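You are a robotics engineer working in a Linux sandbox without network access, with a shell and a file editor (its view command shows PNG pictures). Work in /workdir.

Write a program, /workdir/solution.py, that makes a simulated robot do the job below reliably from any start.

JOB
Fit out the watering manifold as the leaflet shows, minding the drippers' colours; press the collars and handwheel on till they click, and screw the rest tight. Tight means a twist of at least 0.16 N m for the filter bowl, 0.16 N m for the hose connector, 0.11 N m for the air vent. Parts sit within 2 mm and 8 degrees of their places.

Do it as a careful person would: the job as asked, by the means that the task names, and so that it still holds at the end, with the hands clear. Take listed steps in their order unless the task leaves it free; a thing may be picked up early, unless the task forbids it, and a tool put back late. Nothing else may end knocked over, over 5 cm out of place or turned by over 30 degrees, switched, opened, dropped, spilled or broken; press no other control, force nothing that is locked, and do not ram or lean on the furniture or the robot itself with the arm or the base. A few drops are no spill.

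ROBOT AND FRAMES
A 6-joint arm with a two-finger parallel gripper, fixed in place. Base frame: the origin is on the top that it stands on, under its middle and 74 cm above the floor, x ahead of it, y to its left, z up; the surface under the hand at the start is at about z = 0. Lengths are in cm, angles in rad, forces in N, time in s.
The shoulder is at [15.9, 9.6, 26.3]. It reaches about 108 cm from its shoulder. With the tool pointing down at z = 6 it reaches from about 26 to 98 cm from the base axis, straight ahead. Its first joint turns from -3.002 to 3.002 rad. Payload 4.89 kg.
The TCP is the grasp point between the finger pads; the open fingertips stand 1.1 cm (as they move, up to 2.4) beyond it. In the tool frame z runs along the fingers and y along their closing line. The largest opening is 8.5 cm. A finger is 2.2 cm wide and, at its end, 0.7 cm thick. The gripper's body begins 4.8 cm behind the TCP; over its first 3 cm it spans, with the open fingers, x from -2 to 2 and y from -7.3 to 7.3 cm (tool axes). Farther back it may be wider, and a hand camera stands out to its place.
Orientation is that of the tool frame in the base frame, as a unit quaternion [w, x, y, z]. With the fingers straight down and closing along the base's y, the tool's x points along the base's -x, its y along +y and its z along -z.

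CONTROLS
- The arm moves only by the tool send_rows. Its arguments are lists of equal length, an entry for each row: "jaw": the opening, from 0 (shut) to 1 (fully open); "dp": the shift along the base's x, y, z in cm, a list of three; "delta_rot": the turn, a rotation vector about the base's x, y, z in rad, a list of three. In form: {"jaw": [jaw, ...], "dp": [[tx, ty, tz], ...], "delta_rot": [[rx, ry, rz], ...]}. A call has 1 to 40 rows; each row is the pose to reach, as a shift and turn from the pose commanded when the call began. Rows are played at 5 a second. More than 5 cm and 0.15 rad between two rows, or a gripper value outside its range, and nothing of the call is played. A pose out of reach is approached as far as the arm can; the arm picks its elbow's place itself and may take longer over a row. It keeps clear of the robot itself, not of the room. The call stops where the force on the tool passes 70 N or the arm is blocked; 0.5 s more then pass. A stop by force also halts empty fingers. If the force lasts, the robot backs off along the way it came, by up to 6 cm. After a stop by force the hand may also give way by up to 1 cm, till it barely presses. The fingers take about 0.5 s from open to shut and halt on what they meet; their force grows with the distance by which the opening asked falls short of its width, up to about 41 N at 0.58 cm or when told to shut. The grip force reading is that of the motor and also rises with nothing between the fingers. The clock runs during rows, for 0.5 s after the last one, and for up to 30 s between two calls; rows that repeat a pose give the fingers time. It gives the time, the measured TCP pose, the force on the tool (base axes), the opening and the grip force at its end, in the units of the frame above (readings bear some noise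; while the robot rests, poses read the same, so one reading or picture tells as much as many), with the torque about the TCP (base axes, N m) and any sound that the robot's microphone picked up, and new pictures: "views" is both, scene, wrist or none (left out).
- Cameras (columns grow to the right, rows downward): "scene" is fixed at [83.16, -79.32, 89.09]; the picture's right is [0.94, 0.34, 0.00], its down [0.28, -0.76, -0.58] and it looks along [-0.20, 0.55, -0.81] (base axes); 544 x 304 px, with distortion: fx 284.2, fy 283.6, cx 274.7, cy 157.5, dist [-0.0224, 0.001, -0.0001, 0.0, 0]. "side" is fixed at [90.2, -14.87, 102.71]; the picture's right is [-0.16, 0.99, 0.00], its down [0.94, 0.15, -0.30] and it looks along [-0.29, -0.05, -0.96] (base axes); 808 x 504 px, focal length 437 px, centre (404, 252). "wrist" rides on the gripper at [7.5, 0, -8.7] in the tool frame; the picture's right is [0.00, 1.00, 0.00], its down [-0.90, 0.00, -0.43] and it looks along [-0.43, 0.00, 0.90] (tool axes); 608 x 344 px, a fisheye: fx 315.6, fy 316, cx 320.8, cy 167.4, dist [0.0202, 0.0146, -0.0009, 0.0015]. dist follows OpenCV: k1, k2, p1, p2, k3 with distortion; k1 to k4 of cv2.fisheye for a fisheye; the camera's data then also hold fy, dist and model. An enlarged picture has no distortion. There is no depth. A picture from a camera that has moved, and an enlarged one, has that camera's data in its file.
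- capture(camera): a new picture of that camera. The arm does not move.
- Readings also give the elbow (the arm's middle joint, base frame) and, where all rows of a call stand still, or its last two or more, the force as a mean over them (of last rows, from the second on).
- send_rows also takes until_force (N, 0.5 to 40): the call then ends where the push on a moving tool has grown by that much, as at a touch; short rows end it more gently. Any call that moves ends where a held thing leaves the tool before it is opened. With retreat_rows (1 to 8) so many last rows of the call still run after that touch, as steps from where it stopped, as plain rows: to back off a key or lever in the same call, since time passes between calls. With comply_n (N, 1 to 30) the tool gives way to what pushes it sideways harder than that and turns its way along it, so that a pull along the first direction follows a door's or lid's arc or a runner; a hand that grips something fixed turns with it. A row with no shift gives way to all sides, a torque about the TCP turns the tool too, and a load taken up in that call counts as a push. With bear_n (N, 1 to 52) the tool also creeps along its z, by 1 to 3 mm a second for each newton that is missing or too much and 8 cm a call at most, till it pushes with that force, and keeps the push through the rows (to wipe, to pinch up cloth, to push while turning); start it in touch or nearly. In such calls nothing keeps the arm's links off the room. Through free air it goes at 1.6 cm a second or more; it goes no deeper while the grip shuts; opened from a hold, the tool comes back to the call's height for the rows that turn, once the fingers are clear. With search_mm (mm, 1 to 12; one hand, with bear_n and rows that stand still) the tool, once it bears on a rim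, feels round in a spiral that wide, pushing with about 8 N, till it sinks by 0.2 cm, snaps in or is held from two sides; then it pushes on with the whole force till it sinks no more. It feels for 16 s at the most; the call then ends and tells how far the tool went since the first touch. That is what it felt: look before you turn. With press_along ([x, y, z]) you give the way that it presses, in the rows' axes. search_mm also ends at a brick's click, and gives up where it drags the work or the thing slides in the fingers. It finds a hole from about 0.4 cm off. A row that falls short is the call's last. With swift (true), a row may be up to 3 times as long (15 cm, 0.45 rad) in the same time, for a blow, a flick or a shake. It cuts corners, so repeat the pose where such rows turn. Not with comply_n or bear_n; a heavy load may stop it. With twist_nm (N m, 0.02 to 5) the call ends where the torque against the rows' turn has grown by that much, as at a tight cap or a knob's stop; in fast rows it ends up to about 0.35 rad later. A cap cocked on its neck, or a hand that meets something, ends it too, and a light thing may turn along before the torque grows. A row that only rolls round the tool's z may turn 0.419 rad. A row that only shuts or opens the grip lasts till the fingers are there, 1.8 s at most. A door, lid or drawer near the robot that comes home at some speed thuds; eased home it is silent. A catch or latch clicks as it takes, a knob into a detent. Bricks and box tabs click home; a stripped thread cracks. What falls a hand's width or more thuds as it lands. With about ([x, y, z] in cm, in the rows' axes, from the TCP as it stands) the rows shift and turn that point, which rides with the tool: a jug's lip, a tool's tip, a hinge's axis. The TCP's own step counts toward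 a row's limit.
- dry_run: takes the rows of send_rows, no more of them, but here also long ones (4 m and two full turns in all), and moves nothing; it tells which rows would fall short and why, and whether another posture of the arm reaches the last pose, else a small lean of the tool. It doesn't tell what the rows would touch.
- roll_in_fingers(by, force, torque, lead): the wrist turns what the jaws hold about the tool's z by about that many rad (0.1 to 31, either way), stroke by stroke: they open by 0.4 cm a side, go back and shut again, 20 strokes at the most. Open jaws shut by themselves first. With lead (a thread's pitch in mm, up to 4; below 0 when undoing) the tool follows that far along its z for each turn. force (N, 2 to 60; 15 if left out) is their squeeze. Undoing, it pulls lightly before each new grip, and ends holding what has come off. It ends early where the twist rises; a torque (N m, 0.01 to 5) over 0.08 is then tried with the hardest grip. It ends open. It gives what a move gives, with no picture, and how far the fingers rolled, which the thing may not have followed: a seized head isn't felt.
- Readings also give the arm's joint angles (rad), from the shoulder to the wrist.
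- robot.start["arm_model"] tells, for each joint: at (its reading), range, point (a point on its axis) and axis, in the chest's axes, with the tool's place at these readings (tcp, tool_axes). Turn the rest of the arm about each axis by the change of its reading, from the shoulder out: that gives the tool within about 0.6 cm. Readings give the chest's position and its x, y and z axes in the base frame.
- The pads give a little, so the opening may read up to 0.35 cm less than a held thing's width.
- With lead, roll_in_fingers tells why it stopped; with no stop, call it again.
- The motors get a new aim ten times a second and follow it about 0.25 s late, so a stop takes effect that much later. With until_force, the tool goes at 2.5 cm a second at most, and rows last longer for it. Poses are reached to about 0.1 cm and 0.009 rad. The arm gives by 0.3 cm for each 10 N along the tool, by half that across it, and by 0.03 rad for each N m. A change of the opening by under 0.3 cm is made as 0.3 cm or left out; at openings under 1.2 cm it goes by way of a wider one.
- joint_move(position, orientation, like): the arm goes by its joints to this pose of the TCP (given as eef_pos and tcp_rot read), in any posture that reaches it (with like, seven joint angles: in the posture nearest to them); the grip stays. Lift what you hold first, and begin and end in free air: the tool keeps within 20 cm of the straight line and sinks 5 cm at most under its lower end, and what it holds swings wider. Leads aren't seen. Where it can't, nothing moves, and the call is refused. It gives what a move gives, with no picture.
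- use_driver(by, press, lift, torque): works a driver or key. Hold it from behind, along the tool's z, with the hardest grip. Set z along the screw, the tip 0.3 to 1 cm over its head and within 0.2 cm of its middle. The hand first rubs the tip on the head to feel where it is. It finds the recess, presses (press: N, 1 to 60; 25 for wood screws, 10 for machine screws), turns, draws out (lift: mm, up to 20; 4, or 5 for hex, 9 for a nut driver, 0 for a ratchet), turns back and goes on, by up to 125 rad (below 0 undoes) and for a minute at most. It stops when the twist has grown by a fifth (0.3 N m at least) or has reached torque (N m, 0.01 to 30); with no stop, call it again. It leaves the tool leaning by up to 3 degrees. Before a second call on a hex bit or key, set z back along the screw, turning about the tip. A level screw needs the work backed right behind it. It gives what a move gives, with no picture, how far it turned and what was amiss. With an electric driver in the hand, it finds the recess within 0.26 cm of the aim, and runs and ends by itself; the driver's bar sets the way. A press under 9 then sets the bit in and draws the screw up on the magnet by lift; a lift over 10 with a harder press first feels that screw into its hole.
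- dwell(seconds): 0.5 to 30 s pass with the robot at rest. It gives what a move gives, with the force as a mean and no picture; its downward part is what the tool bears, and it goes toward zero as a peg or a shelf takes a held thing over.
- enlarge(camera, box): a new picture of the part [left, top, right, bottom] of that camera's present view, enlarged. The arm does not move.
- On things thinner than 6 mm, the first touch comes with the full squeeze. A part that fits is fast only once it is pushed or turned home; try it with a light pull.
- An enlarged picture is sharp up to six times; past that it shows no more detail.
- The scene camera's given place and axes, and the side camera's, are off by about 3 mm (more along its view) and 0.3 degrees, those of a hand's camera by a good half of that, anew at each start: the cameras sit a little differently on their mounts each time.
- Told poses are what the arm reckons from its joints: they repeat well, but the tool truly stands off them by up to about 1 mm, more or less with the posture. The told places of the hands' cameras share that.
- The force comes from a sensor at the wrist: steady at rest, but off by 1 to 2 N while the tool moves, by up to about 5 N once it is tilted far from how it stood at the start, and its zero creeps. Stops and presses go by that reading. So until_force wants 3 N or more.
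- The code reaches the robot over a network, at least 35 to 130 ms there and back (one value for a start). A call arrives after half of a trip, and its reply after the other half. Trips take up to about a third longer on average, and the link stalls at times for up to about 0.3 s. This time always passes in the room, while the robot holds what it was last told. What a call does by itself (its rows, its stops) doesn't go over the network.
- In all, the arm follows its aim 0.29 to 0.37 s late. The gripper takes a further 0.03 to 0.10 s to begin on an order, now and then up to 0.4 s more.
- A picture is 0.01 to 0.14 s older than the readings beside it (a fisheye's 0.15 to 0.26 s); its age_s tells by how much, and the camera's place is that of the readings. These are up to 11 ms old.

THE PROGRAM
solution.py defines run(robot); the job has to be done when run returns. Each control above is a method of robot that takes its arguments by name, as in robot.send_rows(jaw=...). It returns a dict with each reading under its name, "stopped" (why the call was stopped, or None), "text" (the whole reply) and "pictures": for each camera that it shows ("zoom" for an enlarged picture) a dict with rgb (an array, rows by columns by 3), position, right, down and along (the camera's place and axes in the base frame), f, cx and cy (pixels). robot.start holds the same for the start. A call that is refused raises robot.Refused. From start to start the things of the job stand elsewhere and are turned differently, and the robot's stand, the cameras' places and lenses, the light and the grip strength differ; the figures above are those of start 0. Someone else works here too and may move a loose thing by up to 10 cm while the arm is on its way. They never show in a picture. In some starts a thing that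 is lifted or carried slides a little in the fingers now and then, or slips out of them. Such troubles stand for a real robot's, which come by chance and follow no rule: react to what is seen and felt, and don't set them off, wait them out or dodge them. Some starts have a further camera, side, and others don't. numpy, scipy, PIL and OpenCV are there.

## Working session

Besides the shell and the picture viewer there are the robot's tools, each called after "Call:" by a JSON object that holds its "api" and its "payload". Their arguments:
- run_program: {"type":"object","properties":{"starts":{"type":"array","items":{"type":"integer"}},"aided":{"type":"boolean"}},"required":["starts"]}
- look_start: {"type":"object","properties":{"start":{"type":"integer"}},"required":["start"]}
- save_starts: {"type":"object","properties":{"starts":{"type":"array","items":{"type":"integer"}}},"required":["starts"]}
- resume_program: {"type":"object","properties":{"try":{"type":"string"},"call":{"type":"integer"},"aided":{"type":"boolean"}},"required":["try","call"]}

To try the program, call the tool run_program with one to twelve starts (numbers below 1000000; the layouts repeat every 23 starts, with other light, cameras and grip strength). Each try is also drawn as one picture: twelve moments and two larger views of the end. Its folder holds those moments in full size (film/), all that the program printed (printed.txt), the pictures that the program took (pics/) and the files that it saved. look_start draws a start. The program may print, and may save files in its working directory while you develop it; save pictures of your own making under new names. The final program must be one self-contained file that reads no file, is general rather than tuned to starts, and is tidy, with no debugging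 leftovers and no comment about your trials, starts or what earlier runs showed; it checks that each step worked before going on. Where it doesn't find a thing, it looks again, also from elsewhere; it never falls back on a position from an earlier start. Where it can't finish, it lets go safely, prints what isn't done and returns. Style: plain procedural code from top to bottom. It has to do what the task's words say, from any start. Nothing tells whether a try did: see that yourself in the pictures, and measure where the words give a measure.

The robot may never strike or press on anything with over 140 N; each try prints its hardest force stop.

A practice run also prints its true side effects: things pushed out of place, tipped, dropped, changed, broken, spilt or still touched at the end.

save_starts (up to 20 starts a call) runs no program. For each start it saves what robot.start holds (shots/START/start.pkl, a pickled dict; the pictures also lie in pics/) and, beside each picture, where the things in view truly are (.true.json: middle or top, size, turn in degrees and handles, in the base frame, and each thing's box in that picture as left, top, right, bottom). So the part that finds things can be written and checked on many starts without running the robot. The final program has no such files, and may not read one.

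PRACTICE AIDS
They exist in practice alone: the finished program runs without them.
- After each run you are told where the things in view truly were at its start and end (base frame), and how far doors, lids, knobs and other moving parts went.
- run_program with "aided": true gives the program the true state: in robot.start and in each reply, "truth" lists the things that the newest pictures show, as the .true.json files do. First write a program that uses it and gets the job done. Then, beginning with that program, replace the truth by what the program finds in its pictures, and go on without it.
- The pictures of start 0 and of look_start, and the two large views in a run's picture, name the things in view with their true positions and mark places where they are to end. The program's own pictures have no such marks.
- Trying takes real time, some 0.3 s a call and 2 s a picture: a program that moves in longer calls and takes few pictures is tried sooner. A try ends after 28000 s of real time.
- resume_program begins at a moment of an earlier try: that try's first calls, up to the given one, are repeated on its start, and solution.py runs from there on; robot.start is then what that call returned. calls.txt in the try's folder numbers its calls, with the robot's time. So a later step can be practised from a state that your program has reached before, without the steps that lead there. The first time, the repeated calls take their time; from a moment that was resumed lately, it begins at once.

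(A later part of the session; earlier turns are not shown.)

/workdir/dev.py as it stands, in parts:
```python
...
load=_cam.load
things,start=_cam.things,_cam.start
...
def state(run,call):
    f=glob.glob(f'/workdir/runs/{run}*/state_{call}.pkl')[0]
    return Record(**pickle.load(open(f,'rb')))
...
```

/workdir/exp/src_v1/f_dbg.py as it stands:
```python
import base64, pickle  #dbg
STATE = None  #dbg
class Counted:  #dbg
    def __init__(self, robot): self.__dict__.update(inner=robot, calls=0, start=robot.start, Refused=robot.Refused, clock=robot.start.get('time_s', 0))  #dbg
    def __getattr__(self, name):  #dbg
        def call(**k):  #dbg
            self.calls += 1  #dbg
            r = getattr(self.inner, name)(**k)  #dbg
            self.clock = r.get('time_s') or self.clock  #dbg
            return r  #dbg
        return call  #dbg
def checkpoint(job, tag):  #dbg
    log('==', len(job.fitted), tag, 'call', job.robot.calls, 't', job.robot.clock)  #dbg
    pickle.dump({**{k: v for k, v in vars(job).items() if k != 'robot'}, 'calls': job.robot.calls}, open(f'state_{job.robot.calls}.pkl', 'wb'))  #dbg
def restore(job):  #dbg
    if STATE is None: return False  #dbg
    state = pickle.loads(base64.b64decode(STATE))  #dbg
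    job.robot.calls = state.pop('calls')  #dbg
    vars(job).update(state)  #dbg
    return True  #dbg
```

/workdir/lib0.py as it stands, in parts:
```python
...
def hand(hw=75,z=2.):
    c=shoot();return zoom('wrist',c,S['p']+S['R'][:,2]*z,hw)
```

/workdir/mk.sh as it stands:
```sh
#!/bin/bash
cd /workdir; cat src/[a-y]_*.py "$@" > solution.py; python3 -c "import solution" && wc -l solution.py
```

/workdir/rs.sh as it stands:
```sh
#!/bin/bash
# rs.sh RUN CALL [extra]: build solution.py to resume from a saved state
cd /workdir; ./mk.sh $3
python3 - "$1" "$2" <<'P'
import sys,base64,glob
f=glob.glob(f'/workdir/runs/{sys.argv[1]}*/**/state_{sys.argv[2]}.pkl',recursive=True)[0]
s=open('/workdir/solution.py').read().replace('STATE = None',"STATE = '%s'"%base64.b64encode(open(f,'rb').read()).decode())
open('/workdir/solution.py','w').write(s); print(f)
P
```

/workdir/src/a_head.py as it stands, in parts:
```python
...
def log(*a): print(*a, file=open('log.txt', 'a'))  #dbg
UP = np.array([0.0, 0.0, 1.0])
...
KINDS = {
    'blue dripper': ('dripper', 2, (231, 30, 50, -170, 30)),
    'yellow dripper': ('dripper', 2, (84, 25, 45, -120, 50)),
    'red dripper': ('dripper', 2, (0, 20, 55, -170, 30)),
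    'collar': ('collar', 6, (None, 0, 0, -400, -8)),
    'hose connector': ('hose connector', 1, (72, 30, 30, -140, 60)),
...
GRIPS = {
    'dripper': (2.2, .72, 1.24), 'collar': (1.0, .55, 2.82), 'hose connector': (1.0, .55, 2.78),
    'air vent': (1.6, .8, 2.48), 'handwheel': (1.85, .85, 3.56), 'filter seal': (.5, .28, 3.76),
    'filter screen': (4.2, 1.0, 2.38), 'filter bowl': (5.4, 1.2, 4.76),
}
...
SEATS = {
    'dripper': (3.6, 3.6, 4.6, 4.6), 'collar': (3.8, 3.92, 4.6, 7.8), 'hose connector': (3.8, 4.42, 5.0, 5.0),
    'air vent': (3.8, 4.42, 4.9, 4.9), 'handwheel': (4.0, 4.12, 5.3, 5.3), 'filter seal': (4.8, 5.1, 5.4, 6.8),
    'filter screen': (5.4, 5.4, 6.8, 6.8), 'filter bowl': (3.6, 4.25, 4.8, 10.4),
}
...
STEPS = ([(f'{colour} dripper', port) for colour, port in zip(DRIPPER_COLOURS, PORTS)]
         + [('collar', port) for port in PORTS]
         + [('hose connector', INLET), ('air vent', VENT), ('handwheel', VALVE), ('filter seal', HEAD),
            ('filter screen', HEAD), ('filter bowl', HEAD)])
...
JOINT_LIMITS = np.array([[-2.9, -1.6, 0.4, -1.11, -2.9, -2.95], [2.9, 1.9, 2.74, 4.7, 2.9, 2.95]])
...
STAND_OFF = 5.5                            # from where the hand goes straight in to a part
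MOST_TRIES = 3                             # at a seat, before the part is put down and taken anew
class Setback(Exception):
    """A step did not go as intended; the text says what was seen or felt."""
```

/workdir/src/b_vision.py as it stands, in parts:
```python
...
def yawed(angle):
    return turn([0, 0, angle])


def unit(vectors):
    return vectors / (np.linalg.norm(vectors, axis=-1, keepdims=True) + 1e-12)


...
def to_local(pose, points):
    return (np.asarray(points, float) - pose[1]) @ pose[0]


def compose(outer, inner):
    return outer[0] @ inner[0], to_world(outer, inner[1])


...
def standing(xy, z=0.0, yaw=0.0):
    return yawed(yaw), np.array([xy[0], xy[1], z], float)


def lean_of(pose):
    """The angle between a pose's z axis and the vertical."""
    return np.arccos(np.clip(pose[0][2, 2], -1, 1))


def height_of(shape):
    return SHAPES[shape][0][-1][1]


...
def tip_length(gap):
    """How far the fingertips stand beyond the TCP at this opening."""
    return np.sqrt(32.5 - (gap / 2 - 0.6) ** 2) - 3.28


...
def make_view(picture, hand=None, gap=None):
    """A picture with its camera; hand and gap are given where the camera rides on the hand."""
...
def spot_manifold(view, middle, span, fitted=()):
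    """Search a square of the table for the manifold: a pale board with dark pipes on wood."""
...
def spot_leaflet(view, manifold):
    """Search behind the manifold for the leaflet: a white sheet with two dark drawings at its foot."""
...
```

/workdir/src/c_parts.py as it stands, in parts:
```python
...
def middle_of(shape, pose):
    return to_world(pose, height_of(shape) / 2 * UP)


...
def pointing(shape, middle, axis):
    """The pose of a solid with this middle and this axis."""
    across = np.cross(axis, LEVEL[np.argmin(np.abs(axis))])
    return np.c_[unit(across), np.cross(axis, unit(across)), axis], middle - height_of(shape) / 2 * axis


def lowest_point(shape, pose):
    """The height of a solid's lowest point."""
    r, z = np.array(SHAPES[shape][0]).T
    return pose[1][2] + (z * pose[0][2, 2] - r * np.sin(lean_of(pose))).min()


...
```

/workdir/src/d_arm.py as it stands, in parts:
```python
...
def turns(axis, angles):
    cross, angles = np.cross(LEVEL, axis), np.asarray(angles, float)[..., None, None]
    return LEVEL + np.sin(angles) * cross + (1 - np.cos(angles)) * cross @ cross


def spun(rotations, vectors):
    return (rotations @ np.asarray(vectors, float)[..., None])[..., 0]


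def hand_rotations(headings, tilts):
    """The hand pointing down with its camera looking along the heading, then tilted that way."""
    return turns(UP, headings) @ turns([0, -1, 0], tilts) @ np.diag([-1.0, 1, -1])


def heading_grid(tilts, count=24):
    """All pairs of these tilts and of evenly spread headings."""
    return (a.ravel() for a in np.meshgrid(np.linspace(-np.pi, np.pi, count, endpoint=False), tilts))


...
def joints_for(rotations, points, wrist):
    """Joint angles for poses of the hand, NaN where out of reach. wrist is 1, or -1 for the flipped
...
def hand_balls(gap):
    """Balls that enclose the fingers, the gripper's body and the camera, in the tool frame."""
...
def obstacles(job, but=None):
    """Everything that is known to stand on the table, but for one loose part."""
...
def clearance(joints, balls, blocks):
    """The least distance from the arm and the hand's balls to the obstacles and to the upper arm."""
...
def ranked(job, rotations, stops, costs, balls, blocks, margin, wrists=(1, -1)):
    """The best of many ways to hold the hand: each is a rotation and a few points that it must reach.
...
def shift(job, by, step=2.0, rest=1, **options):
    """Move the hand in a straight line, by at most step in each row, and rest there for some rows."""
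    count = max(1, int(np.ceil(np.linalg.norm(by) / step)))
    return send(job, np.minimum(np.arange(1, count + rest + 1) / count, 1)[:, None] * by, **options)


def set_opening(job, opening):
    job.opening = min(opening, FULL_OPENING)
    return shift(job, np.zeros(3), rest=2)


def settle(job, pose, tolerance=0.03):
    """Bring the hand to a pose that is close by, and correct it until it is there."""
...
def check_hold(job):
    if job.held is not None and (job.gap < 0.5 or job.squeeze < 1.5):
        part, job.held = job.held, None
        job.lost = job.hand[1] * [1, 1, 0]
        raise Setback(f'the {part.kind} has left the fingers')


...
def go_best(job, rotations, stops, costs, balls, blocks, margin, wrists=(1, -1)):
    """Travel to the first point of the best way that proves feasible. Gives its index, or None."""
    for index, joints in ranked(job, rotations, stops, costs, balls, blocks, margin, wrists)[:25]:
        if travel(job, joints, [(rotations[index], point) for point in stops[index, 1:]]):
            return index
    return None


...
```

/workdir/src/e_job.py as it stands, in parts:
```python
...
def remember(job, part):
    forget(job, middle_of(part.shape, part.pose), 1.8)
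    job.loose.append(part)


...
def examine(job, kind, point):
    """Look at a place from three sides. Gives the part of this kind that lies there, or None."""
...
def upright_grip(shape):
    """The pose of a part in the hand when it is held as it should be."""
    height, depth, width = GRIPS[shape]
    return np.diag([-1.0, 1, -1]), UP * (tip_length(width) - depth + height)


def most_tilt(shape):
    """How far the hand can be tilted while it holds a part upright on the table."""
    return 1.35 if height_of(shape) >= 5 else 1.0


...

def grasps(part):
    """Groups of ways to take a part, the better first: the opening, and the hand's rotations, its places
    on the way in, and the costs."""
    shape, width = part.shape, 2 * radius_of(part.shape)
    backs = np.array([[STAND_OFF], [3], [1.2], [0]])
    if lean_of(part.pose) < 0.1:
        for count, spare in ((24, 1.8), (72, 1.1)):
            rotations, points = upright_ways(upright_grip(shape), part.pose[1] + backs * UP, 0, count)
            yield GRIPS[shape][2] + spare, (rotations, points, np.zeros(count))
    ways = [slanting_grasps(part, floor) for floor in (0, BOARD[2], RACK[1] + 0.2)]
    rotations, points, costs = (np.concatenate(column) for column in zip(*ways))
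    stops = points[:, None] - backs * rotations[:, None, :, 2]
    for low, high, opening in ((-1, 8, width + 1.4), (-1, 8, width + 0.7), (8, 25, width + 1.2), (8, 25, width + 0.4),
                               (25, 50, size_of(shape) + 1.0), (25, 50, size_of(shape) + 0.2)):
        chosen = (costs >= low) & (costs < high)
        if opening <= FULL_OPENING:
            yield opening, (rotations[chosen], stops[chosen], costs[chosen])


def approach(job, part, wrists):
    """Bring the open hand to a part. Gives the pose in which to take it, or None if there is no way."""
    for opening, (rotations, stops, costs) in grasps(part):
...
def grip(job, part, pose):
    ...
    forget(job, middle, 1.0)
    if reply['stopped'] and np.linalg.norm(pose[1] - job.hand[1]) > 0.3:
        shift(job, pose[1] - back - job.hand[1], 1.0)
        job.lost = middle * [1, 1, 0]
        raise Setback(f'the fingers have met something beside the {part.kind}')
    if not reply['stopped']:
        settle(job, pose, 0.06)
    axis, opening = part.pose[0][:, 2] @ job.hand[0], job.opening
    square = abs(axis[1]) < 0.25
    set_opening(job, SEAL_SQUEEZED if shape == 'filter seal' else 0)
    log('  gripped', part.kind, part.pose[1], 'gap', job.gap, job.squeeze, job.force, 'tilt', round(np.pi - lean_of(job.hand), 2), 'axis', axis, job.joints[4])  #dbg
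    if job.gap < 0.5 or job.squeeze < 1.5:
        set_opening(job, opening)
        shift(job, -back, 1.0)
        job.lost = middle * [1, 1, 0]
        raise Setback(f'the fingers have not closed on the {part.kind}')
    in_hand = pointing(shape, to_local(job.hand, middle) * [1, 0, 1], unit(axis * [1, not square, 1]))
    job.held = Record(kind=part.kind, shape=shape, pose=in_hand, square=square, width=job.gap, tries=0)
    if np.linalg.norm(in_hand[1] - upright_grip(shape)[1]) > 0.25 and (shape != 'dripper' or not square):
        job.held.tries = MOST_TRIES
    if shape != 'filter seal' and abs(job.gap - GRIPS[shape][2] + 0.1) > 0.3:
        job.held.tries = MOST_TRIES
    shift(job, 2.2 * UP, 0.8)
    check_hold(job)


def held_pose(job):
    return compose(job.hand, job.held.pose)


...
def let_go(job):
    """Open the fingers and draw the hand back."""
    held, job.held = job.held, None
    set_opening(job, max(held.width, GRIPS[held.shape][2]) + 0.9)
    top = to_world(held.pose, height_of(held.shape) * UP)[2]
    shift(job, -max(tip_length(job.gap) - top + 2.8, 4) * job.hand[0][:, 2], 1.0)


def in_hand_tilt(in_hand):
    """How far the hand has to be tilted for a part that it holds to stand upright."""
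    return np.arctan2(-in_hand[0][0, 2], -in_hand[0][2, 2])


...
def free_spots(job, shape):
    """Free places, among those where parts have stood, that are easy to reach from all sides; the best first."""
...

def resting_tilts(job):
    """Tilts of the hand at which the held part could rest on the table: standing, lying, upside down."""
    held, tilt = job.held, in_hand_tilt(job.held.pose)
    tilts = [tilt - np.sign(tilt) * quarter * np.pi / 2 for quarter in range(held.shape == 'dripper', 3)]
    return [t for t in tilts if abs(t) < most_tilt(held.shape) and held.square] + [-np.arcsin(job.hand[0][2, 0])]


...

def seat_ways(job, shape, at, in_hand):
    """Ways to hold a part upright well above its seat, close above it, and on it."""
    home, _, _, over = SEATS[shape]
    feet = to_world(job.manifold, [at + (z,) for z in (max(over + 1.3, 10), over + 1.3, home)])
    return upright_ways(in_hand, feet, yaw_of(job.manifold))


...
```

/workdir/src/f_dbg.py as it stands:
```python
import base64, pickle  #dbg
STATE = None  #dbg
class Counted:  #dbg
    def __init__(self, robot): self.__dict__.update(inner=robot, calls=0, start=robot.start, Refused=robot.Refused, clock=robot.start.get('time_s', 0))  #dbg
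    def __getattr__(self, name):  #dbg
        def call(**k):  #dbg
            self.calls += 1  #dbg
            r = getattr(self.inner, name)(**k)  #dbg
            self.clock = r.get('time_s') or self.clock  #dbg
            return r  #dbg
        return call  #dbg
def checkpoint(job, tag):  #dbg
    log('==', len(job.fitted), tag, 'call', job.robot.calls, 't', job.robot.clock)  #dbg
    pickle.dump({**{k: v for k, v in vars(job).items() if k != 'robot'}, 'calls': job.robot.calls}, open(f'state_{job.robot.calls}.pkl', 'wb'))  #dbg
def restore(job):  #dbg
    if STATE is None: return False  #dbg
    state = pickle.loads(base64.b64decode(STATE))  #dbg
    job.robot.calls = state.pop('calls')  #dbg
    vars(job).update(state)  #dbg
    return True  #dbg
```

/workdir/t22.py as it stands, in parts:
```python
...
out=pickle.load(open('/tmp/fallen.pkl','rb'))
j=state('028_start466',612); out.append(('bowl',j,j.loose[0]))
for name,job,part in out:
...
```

View /workdir/pics/m.png

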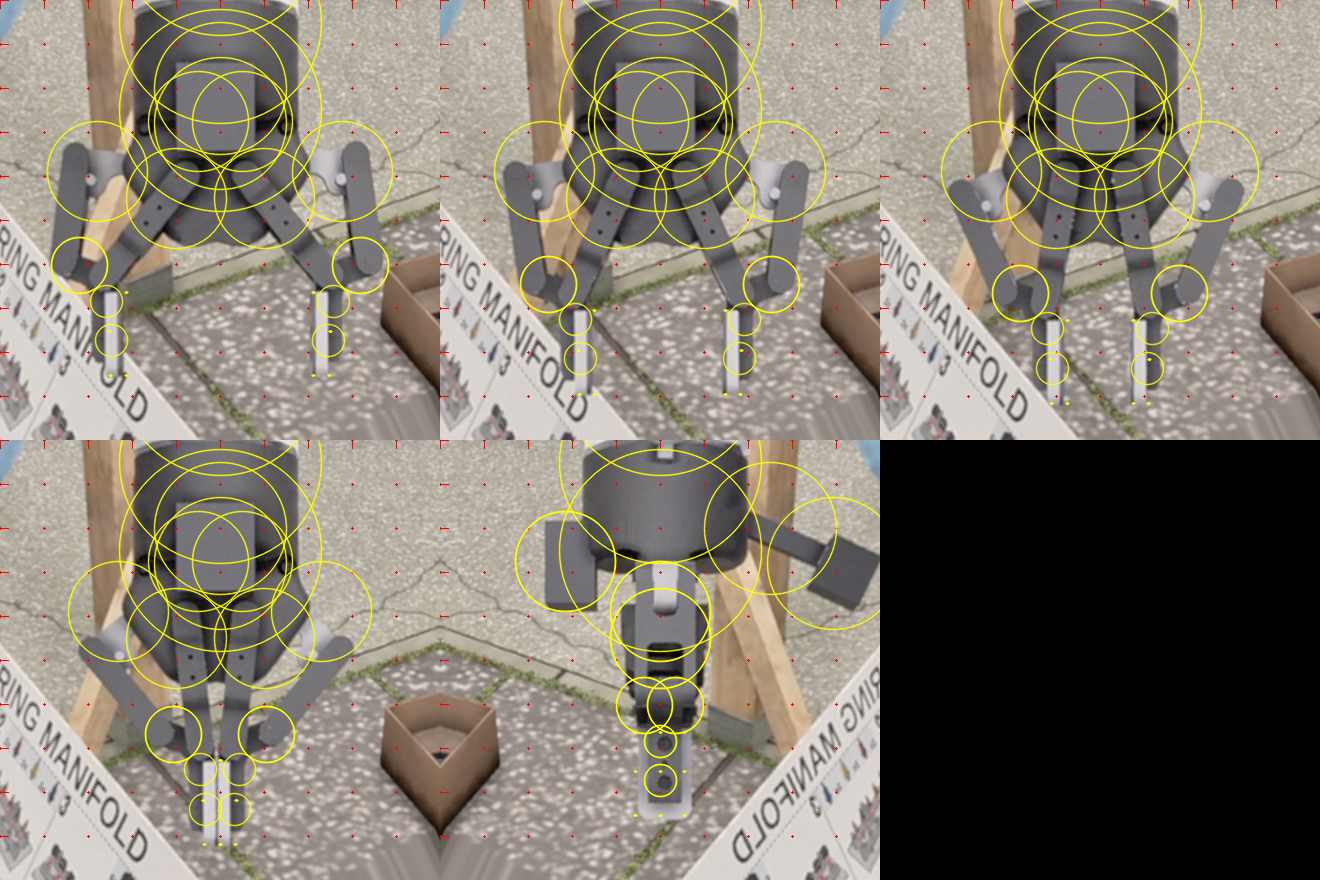

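```bash
cd /workdir && cat > t23.py <<'E'
from dev import *
job=state('028_start466',612)
part=job.loose[0]; part.pose=standing((104.1,-32.2))
blocks=obstacles(job,but=part)
for elbow in (0.4,0.25,0.15):
  JOINT_LIMITS[0,2]=elbow
  for roll in (0,0.2,-0.2,0.35,-0.35,.6,-.6):
    h,t=heading_grid(np.arange(0.4,1.4,0.08),144)
    rot=hand_rotations(h,t)@yawed(roll)
    best=[]
    for level,depth in ((5.4,1.0),(6.8,0.6),(6.8,0.0)):
        pts=part.pose[1]+level*UP-rot[:,:,2]*(1.9-depth)
        for so in (5.5,):
            stops=pts[:,None]-np.array([[so],[3],[1.2],[0]])*rot[:,None,:,2]
            J=joints_for(np.repeat(rot[:,None],4,1),stops,1); ok=np.flatnonzero(np.isfinite(J).all((1,2)))
            c=clearance(J[ok],hand_balls(5.9),blocks).min(1); k=ok[c.argmax()]
            best.append('%.1f (h %.0f t %.2f ay %.2f)'%(c.max(),np.degrees(h[k]),t[k],rot[k][2,1]))
    print(elbow,roll,best)
E
python3 t23.py
```

```text
0.4 0 ['-1.8 (h 18 t 0.88 ay 0.00)', '-1.6 (h 10 t 0.72 ay 0.00)', '-0.9 (h 22 t 0.96 ay 0.00)']
0.4 0.2 ['-1.5 (h 10 t 0.72 ay 0.13)', '-1.3 (h 2 t 0.64 ay 0.12)', '-0.9 (h 22 t 1.04 ay 0.17)']
0.4 -0.2 ['-1.9 (h 18 t 0.96 ay -0.16)', '-1.6 (h 18 t 0.80 ay -0.14)', '-0.9 (h 22 t 0.96 ay -0.16)']
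0.4 0.35 ['-1.3 (h 10 t 0.80 ay 0.25)', '-1.0 (h 5 t 0.64 ay 0.20)', '-0.8 (h 22 t 1.04 ay 0.30)']
0.4 -0.35 ['-1.8 (h 18 t 0.88 ay -0.26)', '-1.5 (h 20 t 0.88 ay -0.26)', '-0.8 (h 22 t 0.88 ay -0.26)']
0.4 0.6 ['-0.6 (h 15 t 0.80 ay 0.41)', '-0.3 (h 10 t 0.72 ay 0.37)', '-0.2 (h 7 t 0.64 ay 0.34)']
0.4 -0.6 ['-1.7 (h 18 t 0.88 ay -0.44)', '-1.3 (h 20 t 0.88 ay -0.44)', '-0.5 (h 22 t 0.88 ay -0.44)']
0.25 0 ['-1.6 (h 22 t 0.88 ay 0.00)', '-1.1 (h 25 t 0.88 ay 0.00)', '-0.4 (h 27 t 1.04 ay 0.00)']
0.25 0.2 ['-1.3 (h 12 t 0.64 ay 0.12)', '-1.2 (h 25 t 0.96 ay 0.16)', '-0.4 (h 27 t 1.04 ay 0.17)']
0.25 -0.2 ['-1.6 (h 22 t 0.88 ay -0.15)', '-1.2 (h 25 t 0.88 ay -0.15)', '-0.4 (h 27 t 0.96 ay -0.16)']
0.25 0.35 ['-1.1 (h 15 t 0.72 ay 0.23)', '-0.9 (h 20 t 0.72 ay 0.23)', '-0.3 (h 27 t 1.04 ay 0.30)']
0.25 -0.35 ['-1.6 (h 20 t 0.80 ay -0.25)', '-1.1 (h 25 t 0.88 ay -0.26)', '-0.3 (h 27 t 0.88 ay -0.26)']
0.25 0.6 ['-0.5 (h 18 t 0.72 ay 0.37)', '-0.1 (h 12 t 0.64 ay 0.34)', '0.0 (h 27 t 1.04 ay 0.49)']
0.25 -0.6 ['-1.6 (h 22 t 0.88 ay -0.44)', '-0.8 (h 25 t 0.88 ay -0.44)', '0.0 (h 27 t 0.88 ay -0.44)']
0.15 0 ['-1.5 (h 22 t 0.80 ay 0.00)', '-0.9 (h 27 t 0.96 ay 0.00)', '-0.2 (h 30 t 1.04 ay 0.00)']
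0.15 0.2 ['-1.3 (h 25 t 0.88 ay 0.15)', '-0.9 (h 27 t 1.04 ay 0.17)', '-0.2 (h 30 t 1.04 ay 0.17)']
0.15 -0.2 ['-1.5 (h 25 t 0.88 ay -0.15)', '-0.9 (h 27 t 0.88 ay -0.15)', '-0.2 (h 30 t 0.96 ay -0.16)']
0.15 0.35 ['-1.1 (h 15 t 0.64 ay 0.20)', '-0.8 (h 27 t 1.04 ay 0.30)', '-0.1 (h 30 t 1.04 ay 0.30)']
0.15 -0.35 ['-1.5 (h 20 t 0.72 ay -0.23)', '-0.8 (h 27 t 0.88 ay -0.26)', '-0.0 (h 30 t 0.88 ay -0.26)']
0.15 0.6 ['-0.4 (h 20 t 0.72 ay 0.37)', '-0.1 (h 12 t 0.64 ay 0.34)', '0.2 (h 30 t 1.04 ay 0.49)']
0.15 -0.6 ['-1.5 (h 25 t 0.88 ay -0.44)', '-0.5 (h 27 t 0.88 ay -0.44)', '0.3 (h 30 t 0.88 ay -0.44)']
```

```bash
cd /workdir && cat > t23.py <<'E'
from dev import *
job=state('028_start466',612)
part=job.loose[0]; part.pose=standing((104.1,-32.2))
blocks=obstacles(job,but=part)
for elbow in (0.4,0.25):
  JOINT_LIMITS[0,2]=elbow
  for roll in (0.6,.8,1.0,1.2,1.57):
    h,t=heading_grid(np.arange(0.3,1.0,0.04),144)
    rot=hand_rotations(h,t)@yawed(roll)
    best=[]
    for gap,level,depth in ((7,6.3,.8),(8.5,6.3,0.8)):
        pts=part.pose[1]+level*UP-rot[:,:,2]*(tip_length(gap)-depth)
        stops=pts[:,None]-np.array([[5.5],[3],[1.2],[0]])*rot[:,None,:,2]
        J=joints_for(np.repeat(rot[:,None],4,1),stops,1); ok=np.flatnonzero(np.isfinite(J).all((1,2)))
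        c=clearance(J[ok],hand_balls(gap),blocks).min(1); k=ok[c.argmax()]
        best.append('%.1f (h %.0f t %.2f ay %.2f)'%(c.max(),np.degrees(h[k]),t[k],rot[k][2,1]))
        g=ok[c>0.05]
        if len(g): k=g[np.abs(rot[g][:,2,1]).argmin()]; best.append('[least ay %.2f t %.2f h %.0f]'%(rot[k][2,1],t[k],np.degrees(h[k])))
    print(elbow,roll,best)
E
python3 t23.py
cat > t25.py <<'E'
from dev import *
# leaflet poses and far bowls of all layouts, from the shots
for s in range(23):
    p=pickle.load(open(f'shots/{s}/start.pkl','rb'))
    T={}
    for f in glob.glob(f'/workdir/shots/{s}/pics/*.true.json'):
        d=json.load(open(f)); d=d['things'] if isinstance(d,dict) else d
        for t in d: T[t['name']]=t
    b=np.array(T['filter bowl']['centre'])
    if np.hypot(b[0]-6,b[1])<90: continue
    best=None
    for n,pic in p['pictures'].items():
        if n=='wrist': continue
        v=make_view(pic); m,q=spot_manifold(v,T['watering manifold']['centre'],6); l,q2=spot_leaflet(v,m)
        if best is None or q2>best[2]: best=(m,l,q2)
    m,l,q=best
    job=Record(manifold=m,leaflet=l,rack=[],loose=[],fitted=[(KINDS[k][0],standing(at,SEATS[KINDS[k][0]][0])) for k,at in STEPS[:-1]],joints=np.array([-.5,.3,1.5,1.8,1.57,0]))
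    part=Record(shape='filter bowl',pose=standing(b)); res='NONE'
    for n,(opening,(rotations,stops,costs)) in enumerate(grasps(part)):
        r=ranked(job,rotations,stops,costs,hand_balls(opening),obstacles(job),0.05)
        if r: res=(n,len(r),round(np.pi-lean_of((rotations[r[0][0]],0)),2)); break
    print(s,b,'leaflet q %.2f'%q,to_local(l,b).round(1),res)
E
python3 t25.py
```

```text
0.4 0.6 ['-0.7 (h 12 t 0.74 ay 0.38)', '-1.1 (h 10 t 0.82 ay 0.41)']
0.4 0.8 ['0.1 (h 15 t 0.78 ay 0.50)', '[least ay 0.50 t 0.78 h 15]', '-0.3 (h 5 t 0.70 ay 0.46)']
0.4 1.0 ['1.0 (h 15 t 0.78 ay 0.59)', '[least ay 0.52 t 0.66 h 5]', '0.6 (h 15 t 0.86 ay 0.64)', '[least ay 0.57 t 0.74 h 7]']
0.4 1.2 ['1.6 (h 18 t 0.86 ay 0.71)', '[least ay 0.63 t 0.74 h 10]', '0.7 (h 15 t 0.86 ay 0.71)', '[least ay 0.68 t 0.82 h 12]']
0.4 1.57 ['1.1 (h 18 t 0.90 ay 0.78)', '[least ay 0.70 t 0.78 h 12]', '0.2 (h 15 t 0.98 ay 0.83)', '[least ay 0.76 t 0.86 h 15]']
0.25 0.6 ['-0.6 (h 15 t 0.70 ay 0.36)', '-1.0 (h 0 t 0.58 ay 0.31)']
0.25 0.8 ['0.2 (h 18 t 0.70 ay 0.46)', '[least ay 0.42 t 0.62 h 7]', '-0.1 (h 0 t 0.58 ay 0.39)']
0.25 1.0 ['1.1 (h 12 t 0.66 ay 0.52)', '[least ay 0.49 t 0.62 h 5]', '0.8 (h 12 t 0.70 ay 0.54)', '[least ay 0.52 t 0.66 h 7]']
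0.25 1.2 ['2.1 (h 20 t 0.74 ay 0.63)', '[least ay 0.54 t 0.62 h 10]', '1.7 (h 22 t 0.90 ay 0.73)', '[least ay 0.60 t 0.70 h 12]']
0.25 1.57 ['2.0 (h 25 t 0.90 ay 0.78)', '[least ay 0.64 t 0.70 h 15]', '1.4 (h 22 t 0.94 ay 0.81)', '[least ay 0.67 t 0.74 h 18]']
0 [101.1 -32.1   3.9] leaflet q 0.67 [26.5  0.8  3.9] (2, 84, np.float64(0.64))
2 [ 95.7 -41.6   3.9] leaflet q 0.78 [22.1 -7.6  3.9] (2, 384, np.float64(0.48))
3 [ 98.9 -33.1   3.9] leaflet q 0.82 [27.2  4.3  3.9] (2, 81, np.float64(0.64))
4 [ 98.  -40.8   3.9] leaflet q 0.74 [34.  -6.1  3.9] (2, 294, np.float64(0.48))
5 [98.9 46.   3.9] leaflet q 0.80 [32.9  7.   3.9] (2, 42, np.float64(0.64))
6 [104.1 -32.2   3.9] leaflet q 0.78 [26.8  6.2  3.9] NONE
7 [100.7 -31.2   3.9] leaflet q 0.74 [27.5  7.2  3.9] NONE
9 [101.6 -34.7   3.9] leaflet q 0.85 [29.7  2.3  3.9] (2, 117, np.float64(0.48))
13 [ 95.8 -42.4   3.9] leaflet q 0.76 [32.6 -2.4  3.9] (2, 366, np.float64(0.48))
14 [100.6 -35.1   3.9] leaflet q 0.71 [39.   2.8  3.9] (2, 246, np.float64(0.48))
16 [ 99.8 -44.8   3.9] leaflet q 0.74 [31.6 -9.4  3.9] (2, 120, np.float64(0.64))
17 [ 97.6 -41.1   3.9] leaflet q 0.65 [36.2 -7.7  3.9] (2, 303, np.float64(0.48))
20 [ 99.5 -44.3   3.9] leaflet q 0.76 [29.5 -5.1  3.9] (2, 123, np.float64(0.64))
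```

```bash
cd /workdir && cat > t23.py <<'E'
from dev import *
jobs=[]
for s in (6,7,0,3):
    p=pickle.load(open(f'shots/{s}/start.pkl','rb'))
    T={}
    for f in glob.glob(f'/workdir/shots/{s}/pics/*.true.json'):
        d=json.load(open(f)); d=d['things'] if isinstance(d,dict) else d
        for t in d: T[t['name']]=t
    b=np.array(T['filter bowl']['centre']); best=None
    for n,pic in p['pictures'].items():
        if n=='wrist': continue
        v=make_view(pic); m,q=spot_manifold(v,T['watering manifold']['centre'],6); l,q2=spot_leaflet(v,m)
        if best is None or q2>best[2]: best=(m,l,q2)
    m,l,q=best
    if s==6: l=state('028_start466',612).leaflet
    jobs.append((s,b,Record(manifold=m,leaflet=l,rack=[],loose=[],fitted=[(KINDS[k][0],standing(at,SEATS[KINDS[k][0]][0])) for k,at in STEPS[:-1]],joints=np.array([-.5,.3,1.5,1.8,1.57,0]))))
pickle.dump(jobs,open('/tmp/bowls.pkl','wb'))
for s,b,job in jobs[:2]:
 blocks=obstacles(job)
 for elbow in (0.4,0.25):
  JOINT_LIMITS[0,2]=elbow
  for roll in (0,0.3,0.6,1.0):
    h,t=heading_grid(np.arange(0.3,1.2,0.06),144)
    rot=hand_rotations(h,t)@yawed(roll)
    best=[]
    for gap,level,depth,off in ((5.9,6.3,.8,0),(8.5,5.4,1.0,1.5),(8.5,6.3,0.8,1.5),(8.5,6.6,0.5,1.5)):
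        pts=b*[1,1,0]+level*UP-rot[:,:,2]*(tip_length(max(gap-1.5,5.9))-depth)
        pts=np.vstack([pts+off*rot[:,:,1],pts-off*rot[:,:,1]]); R=np.vstack([rot,rot])
        stops=pts[:,None]-np.array([[5.5],[3],[1.2],[0]])*R[:,None,:,2]
        J=joints_for(np.repeat(R[:,None],4,1),stops,1); ok=np.flatnonzero(np.isfinite(J).all((1,2)))
        c=clearance(J[ok],hand_balls(gap),blocks).min(1); k=ok[c.argmax()]%len(rot)
        best.append('%.1f (h %.0f t %.2f ay %.2f)'%(c.max(),np.degrees(h[k]),t[k],rot[k][2,1]))
    print(s,elbow,roll,best)
E
python3 t23.py
```

```text
6 0.4 0 ['-1.6 (h 15 t 0.78 ay 0.00)', '-2.0 (h 0 t 0.72 ay 0.00)', '-1.7 (h 7 t 0.78 ay 0.00)', '-1.7 (h 5 t 0.72 ay 0.00)']
6 0.4 0.3 ['-1.2 (h 5 t 0.72 ay 0.19)', '-1.3 (h 5 t 0.72 ay 0.19)', '-1.2 (h 0 t 0.72 ay 0.19)', '-1.2 (h 0 t 0.66 ay 0.18)']
6 0.4 0.6 ['-0.3 (h 12 t 0.72 ay 0.37)', '-0.6 (h 10 t 0.78 ay 0.40)', '-0.3 (h -2 t 0.60 ay 0.32)', '-0.2 (h 5 t 0.66 ay 0.35)']
6 0.4 1.0 ['1.1 (h 15 t 0.78 ay 0.59)', '0.9 (h 10 t 0.72 ay 0.55)', '1.3 (h 12 t 0.72 ay 0.55)', '1.4 (h 10 t 0.66 ay 0.52)']
6 0.25 0 ['-1.5 (h 25 t 0.90 ay 0.00)', '-1.7 (h 15 t 0.84 ay 0.00)', '-1.6 (h 10 t 0.72 ay 0.00)', '-1.1 (h 20 t 0.96 ay 0.00)']
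6 0.25 0.3 ['-1.1 (h 22 t 0.78 ay 0.21)', '-1.2 (h 7 t 0.66 ay 0.18)', '-1.1 (h 2 t 0.66 ay 0.18)', '-1.0 (h 2 t 0.60 ay 0.17)']
6 0.25 0.6 ['-0.2 (h 15 t 0.66 ay 0.35)', '-0.4 (h 15 t 0.72 ay 0.37)', '-0.2 (h -2 t 0.54 ay 0.29)', '0.1 (h -15 t 0.48 ay 0.26)']
6 0.25 1.0 ['1.3 (h 18 t 0.72 ay 0.55)', '1.2 (h 10 t 0.60 ay 0.48)', '1.4 (h 10 t 0.60 ay 0.48)', '1.6 (h 12 t 0.60 ay 0.48)']
7 0.4 0 ['-0.2 (h 38 t 1.08 ay 0.00)', '-0.6 (h 30 t 0.84 ay 0.00)', '-0.4 (h 30 t 0.84 ay 0.00)', '0.1 (h 32 t 1.02 ay 0.00)']
7 0.4 0.3 ['-0.1 (h 38 t 1.08 ay 0.26)', '-0.4 (h 30 t 0.84 ay 0.22)', '-0.2 (h 32 t 1.02 ay 0.25)', '0.1 (h 32 t 1.02 ay 0.25)']
7 0.4 0.6 ['0.3 (h 38 t 1.08 ay 0.50)', '0.2 (h 32 t 0.90 ay 0.44)', '0.4 (h -10 t 0.36 ay 0.20)', '0.4 (h -13 t 0.36 ay 0.20)']
7 0.4 1.0 ['1.4 (h 38 t 0.96 ay 0.69)', '1.5 (h 22 t 0.54 ay 0.43)', '1.6 (h 7 t 0.42 ay 0.34)', '1.7 (h 35 t 0.96 ay 0.69)']
7 0.25 0 ['0.3 (h 42 t 1.08 ay 0.00)', '-0.2 (h 35 t 0.96 ay 0.00)', '0.0 (h 35 t 1.02 ay 0.00)', '0.6 (h 38 t 1.02 ay 0.00)']
7 0.25 0.3 ['0.3 (h 42 t 1.08 ay 0.26)', '-0.2 (h 35 t 1.02 ay 0.25)', '0.1 (h 35 t 1.08 ay 0.26)', '0.6 (h 38 t 1.08 ay 0.26)']
7 0.25 0.6 ['0.7 (h 42 t 1.08 ay 0.50)', '0.3 (h 35 t 0.78 ay 0.40)', '0.6 (h 38 t 1.08 ay 0.50)', '1.0 (h 38 t 1.08 ay 0.50)']
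7 0.25 1.0 ['1.8 (h 42 t 1.08 ay 0.74)', '1.6 (h 15 t 0.42 ay 0.34)', '1.8 (h 10 t 0.36 ay 0.30)', '1.9 (h 7 t 0.36 ay 0.30)']
```

```bash
cd /workdir && python3 - <<'E'
p='src/e_job.py'; s=open(p).read()
def rep(a,b):
    global s
    assert s.count(a)==1,(s.count(a),a)
    s=s.replace(a,b)
rep('''def grasps(part):''','''def rolled_grasps(part):
    """Ways to take a tall upright part by its top with the hand both tilted and rolled, which gets it
    past things at the end of its reach: rotations, places and costs."""
    tilted = hand_rotations(*heading_grid(np.outer((1, -1), np.linspace(0.35, 0.75, 5)).ravel(), 72))
    rotations = np.vstack([tilted @ yawed(roll) for roll in (0.6, 1.0, -0.6, -1.0)])
    skew = rotations[:, 2, 1]
    points = part.pose[1] + (height_of(part.shape) - 1.9) * UP - spun(rotations, np.c_[0 * skew, 0.6 * skew, 0.8 + 0 * skew])
    return rotations, points, 5 * np.abs(skew)


def grasps(part):''')
rep('''            yield opening, (rotations[chosen], stops[chosen], costs[chosen])
''','''            yield opening, (rotations[chosen], stops[chosen], costs[chosen])
    if lean_of(part.pose) < 0.1 and height_of(shape) >= 5:
        rotations, points, costs = rolled_grasps(part)
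        yield width + 2.3, (rotations, points[:, None] - backs * rotations[:, None, :, 2], costs)
''')
rep("    square = abs(axis[1]) < 0.25\n","    square = abs(axis[1]) < 0.21\n")
rep("""    in_hand = pointing(shape, to_local(job.hand, middle) * [1, 0, 1], unit(axis * [1, not square, 1]))
    job.held = Record(kind=part.kind, shape=shape, pose=in_hand, square=square, width=job.gap, tries=0)
    if np.linalg.norm(in_hand[1] - upright_grip(shape)[1]) > 0.25 and (shape != 'dripper' or not square):
        job.held.tries = MOST_TRIES
    if shape != 'filter seal' and abs(job.gap - GRIPS[shape][2] + 0.1) > 0.3:
        job.held.tries = MOST_TRIES
""","""    centred = [1, not square, 1]
    in_hand = pointing(shape, to_local(job.hand, middle) * centred, unit(axis * centred))
    as_usual = shape == 'dripper' or np.linalg.norm(in_hand[1] - upright_grip(shape)[1]) < 0.25
    good = square and as_usual and (shape == 'filter seal' or abs(job.gap - GRIPS[shape][2] + 0.1) < 0.3)
    job.held = Record(kind=part.kind, shape=shape, pose=in_hand, square=square, attitude=job.hand[0],
                      release=GRIPS[shape][2] + 0.9 if good else opening, tries=0 if good else MOST_TRIES)
""")
rep("set_opening(job, max(held.width, GRIPS[held.shape][2]) + 0.9)","set_opening(job, held.release)")
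a=s.index('def resting_tilts(job):'); b=s.index('def seat_ways(')
s=s[:a]+'''def resting_attitudes(held):
    """Rotations of the hand in which a held part could rest on the table: standing, lying, upside down,
    or else as it was found."""
    tilt = in_hand_tilt(held.pose)
    tilts = [tilt - np.sign(tilt) * quarter * np.pi / 2 for quarter in range(held.shape == 'dripper', 3)]
    return [hand_rotations(0, t) for t in tilts if abs(t) < most_tilt(held.shape) and held.square] + [held.attitude]


def awkwardness(job, axes, place):
    """For a ring of ways in which a part could lie at a place: how hard it would be to stand it up from there."""
    rotations = hand_rotations(np.arctan2(-axes[:, 1], -axes[:, 0]), 0.96)
    stops = place + UP - np.array([[2.5 + STAND_OFF], [2.5]]) * rotations[:, None, :, 2]
    blocked = np.ones(len(axes))
    blocked[[k for k, _ in ranked(job, rotations, stops, 0 * blocked, hand_balls(5), obstacles(job), 0.05)]] = 0
    return 3 * (blocked + np.roll(blocked, 1) + np.roll(blocked, -1)) * (abs(axes[0, 2]) < 0.7)


def set_down(job):
    """Put the held part on a free place, as nearly upright as can be, so that it can be taken better."""
    held, balls = job.held, hand_balls(job.held.release)
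    for attitude, place in [(a, place) for a in resting_attitudes(held) for place in free_spots(job, held.shape)[:12]]:
        rotations = turns(UP, np.linspace(-np.pi, np.pi, 24, endpoint=False)) @ attitude
        lowest = min(lowest_point(held.shape, compose((attitude, np.zeros(3)), held.pose)),
                     (balls[:, :3] @ attitude[2] - balls[:, 3]).min() - 0.1)
        points = (place - rotations @ middle_of(held.shape, held.pose)) * [1, 1, 0] - lowest * UP
        costs = awkwardness(job, rotations @ held.pose[0][:, 2], place)
        index = go_best(job, rotations, points[:, None] + np.outer([3, 0], UP), costs, balls, obstacles(job), 0)
        if index is not None:
            break
    else:
        raise Setback(f'there is no free place for the {held.kind}')
    settle(job, (rotations[index], points[index] + 3 * UP), 0.1)
    shift(job, -4 * UP, 0.2, until_force=4)
    check_hold(job)
    pose = held_pose(job)
    log('  set down', pose[1], 'lean', round(lean_of(pose), 2), 'tilt', round(np.pi - lean_of(job.hand), 2), 'low', round(lowest_point(held.shape, pose), 2), costs[index])  #dbg
    let_go(job)
    part = Record(kind=held.kind, shape=held.shape, pose=standing(pose[1]), merit=1.0)
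    if lean_of(pose) >= 0.1 or not held.square or held.shape == 'dripper':
        job.lost = pose[1] * [1, 1, 0]
        part = examine(job, held.kind, middle_of(held.shape, pose))
    if part is not None:
        job.lost = None
        remember(job, part)


'''+s[b:]
open(p,'w').write(s)
E
./mk.sh; python3 t25.py | grep -E "^(6|7) "; python3 - <<'E'
import pickle,glob
for r,c in (('028_start466',612),('028_start463',187),('028_start464',137),('028_start465',554)):
    print(r, sorted(pickle.load(open(f'/workdir/runs/{r}/state_{c}.pkl','rb'))))
E
sed -i 's/    vars(job).update(state)  #dbg/    vars(job).update(state); note(job, job.robot.start)  #dbg/' src/f_dbg.py; ./rs.sh 028_start466 612
```

```text
1876 solution.py
6 [104.1 -32.2   3.9] leaflet q 0.78 [26.8  6.2  3.9] (6, 3, np.float64(0.75))
7 [100.7 -31.2   3.9] leaflet q 0.74 [27.5  7.2  3.9] (6, 42, np.float64(0.45))
028_start466 ['calls', 'fitted', 'force', 'gap', 'hand', 'heard', 'held', 'joints', 'leaflet', 'loose', 'lost', 'manifold', 'mount', 'opening', 'rack', 'spots', 'squeeze', 'wanted']
028_start463 ['calls', 'fitted', 'force', 'gap', 'hand', 'heard', 'held', 'joints', 'leaflet', 'loose', 'lost', 'manifold', 'mount', 'opening', 'rack', 'spots', 'squeeze', 'wanted']
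028_start464 ['calls', 'fitted', 'force', 'gap', 'hand', 'heard', 'held', 'joints', 'leaflet', 'loose', 'lost', 'manifold', 'mount', 'opening', 'rack', 'spots', 'squeeze', 'wanted']
028_start465 ['calls', 'fitted', 'force', 'gap', 'hand', 'heard', 'held', 'joints', 'leaflet', 'loose', 'lost', 'manifold', 'mount', 'opening', 'rack', 'spots', 'squeeze', 'wanted']
1876 solution.py
/workdir/runs/028_start466/state_612.pkl
```

Call:
{"api": "resume_program", "payload": {"try": "028_start466", "call": 612}}

```text
start 466: the program ran to its end; ended at 1213 s after 61 calls; force stops 0; side effects: none; picture: runs/030_start466/film.png
truly, at the start (base frame, cm): watering manifold middle [68.4, -30.5, 3.4], turned -17.0 degrees; blue dripper middle [54.4, -0.9, 2.7], turned -44.0 degrees; yellow dripper middle [51.3, 2.0, 2.7], turned -44.0 degrees; red dripper middle [48.3, 4.9, 2.7], turned -44.0 degrees; red dripper middle [51.3, 8.1, 2.7], turned -44.0 degrees; blue dripper middle [57.4, 2.3, 2.7], turned -44.0 degrees; yellow dripper middle [54.4, 5.2, 2.7], turned -44.0 degrees; filter seal middle [80.7, -52.5, 0.4], turned -68.0 degrees; filter screen middle [90.6, -47.3, 2.5], turned -66.0 degrees; locking collar middle [35.9, -2.3, 0.8], turned -37.0 degrees; locking collar middle [54.6, -8.9, 0.8], turned -16.0 degrees; locking collar middle [38.4, -24.3, 0.8], turned -23.0 degrees; locking collar middle [37.8, -10.3, 0.8], turned -44.0 degrees; locking collar middle [43.8, -5.6, 0.8], turned -61.0 degrees; locking collar middle [45.0, -18.0, 0.8], turned -13.0 degrees; filter bowl middle [104.1, -32.2, 3.9], turned -15.0 degrees
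truly, at the end (base frame, cm): watering manifold middle [68.3, -30.5, 3.4], turned -17.0 degrees; blue dripper middle [57.3, -30.7, 5.7], turned -75.0 degrees; yellow dripper middle [61.3, -31.9, 5.7], turned -75.0 degrees; red dripper middle [65.4, -33.1, 5.7], turned -76.0 degrees; red dripper middle [69.4, -34.3, 5.7], turned -75.0 degrees; blue dripper middle [73.4, -35.5, 5.7], turned -75.0 degrees; yellow dripper middle [77.4, -36.8, 5.7], turned -74.0 degrees; filter seal middle [72.3, -27.3, 5.2], turned -67.0 degrees; filter screen middle [72.2, -27.4, 7.9], turned -64.0 degrees; locking collar middle [77.4, -36.8, 4.6], turned -39.0 degrees; locking collar middle [65.4, -33.2, 4.6], turned -33.0 degrees; locking collar middle [61.3, -31.9, 4.6], turned 4.0 degrees; locking collar middle [73.4, -35.6, 4.6], turned -46.0 degrees; locking collar middle [69.4, -34.4, 4.6], turned -78.0 degrees; locking collar middle [57.3, -30.7, 4.6], turned -15.0 degrees; filter bowl middle [72.2, -27.3, 7.5], turned -49.0 degrees
The manifold is fitted out.
calls 673 time 1213.1
```

```bash
cd /workdir && cut -c1-220 runs/030_start466/log.txt; ./rs.sh 028_start463 187
```

```text
== 17 ('fit_part', 'filter bowl') call 612 t 1033.6
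  approach 2.9 7.5
  again 0.81 0.53 [-0.433 -0.041  0.   ] False
  gripped filter bowl [104.053 -32.211   0.   ] gap 5.73 40.5 [-2.94  0.1   8.92] tilt 0.75 axis [ 0.376 -0.569 -0.731] 1.108
  set down [ 44.986 -18.071   0.951] lean 0.01 tilt 0.75 low 0.91 0.0
  examined filter bowl [ 47.13  -19.539   3.885] lean 0.0 0.9 [-23.533   4.363   3.885]
  approach 0.0 6.6
  again 0.95 0.59 [ 0.045  0.007 -0.   ] False
  gripped filter bowl [ 47.191 -19.534   0.01 ] gap 4.77 41.6 [-0.75  0.18 -0.3 ] tilt 0.0 axis [ 0.006 -0.005 -1.   ] 1.571
  seat [ 72.264 -27.319   0.   ] 0.51 [ 0.063 -0.057 -0.   ] 0.53
  held [-0.037  0.     6.33 ] [([-0.09, 0.04, 6.31], -0.01, 0.69), ([-0.09, 0.04, 6.28], -0.02, 0.59)] 
    down 1111.1 [ 72.308 -27.33    5.253] F [ 0.1 -0.2 -1.5] gap 4.77  
    push 10 1115.0 [ 72.332 -27.347   4.273] F [0.1 0.4 0.2] gap 4.77 STOP 
    off [0.025 0.033]
    roll 1183.2 [ 72.069 -27.282   3.954] F [ 0.09  0.01 -0.64] gap 7.04  {'fingers rolled': 18.151, 'strokes': 7}
    roll 1205.0 [ 72.315 -27.283   4.023] F [-0.28  0.38 -0.26] gap 7.01 STOP {'fingers rolled': 0.332, 'strokes': 2}
  inspect [ 0.02  -0.007  0.012] 0.56
== 18 ('withdraw',) call 669 t 1208.9
1876 solution.py
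/workdir/runs/028_start463/state_187.pkl
```

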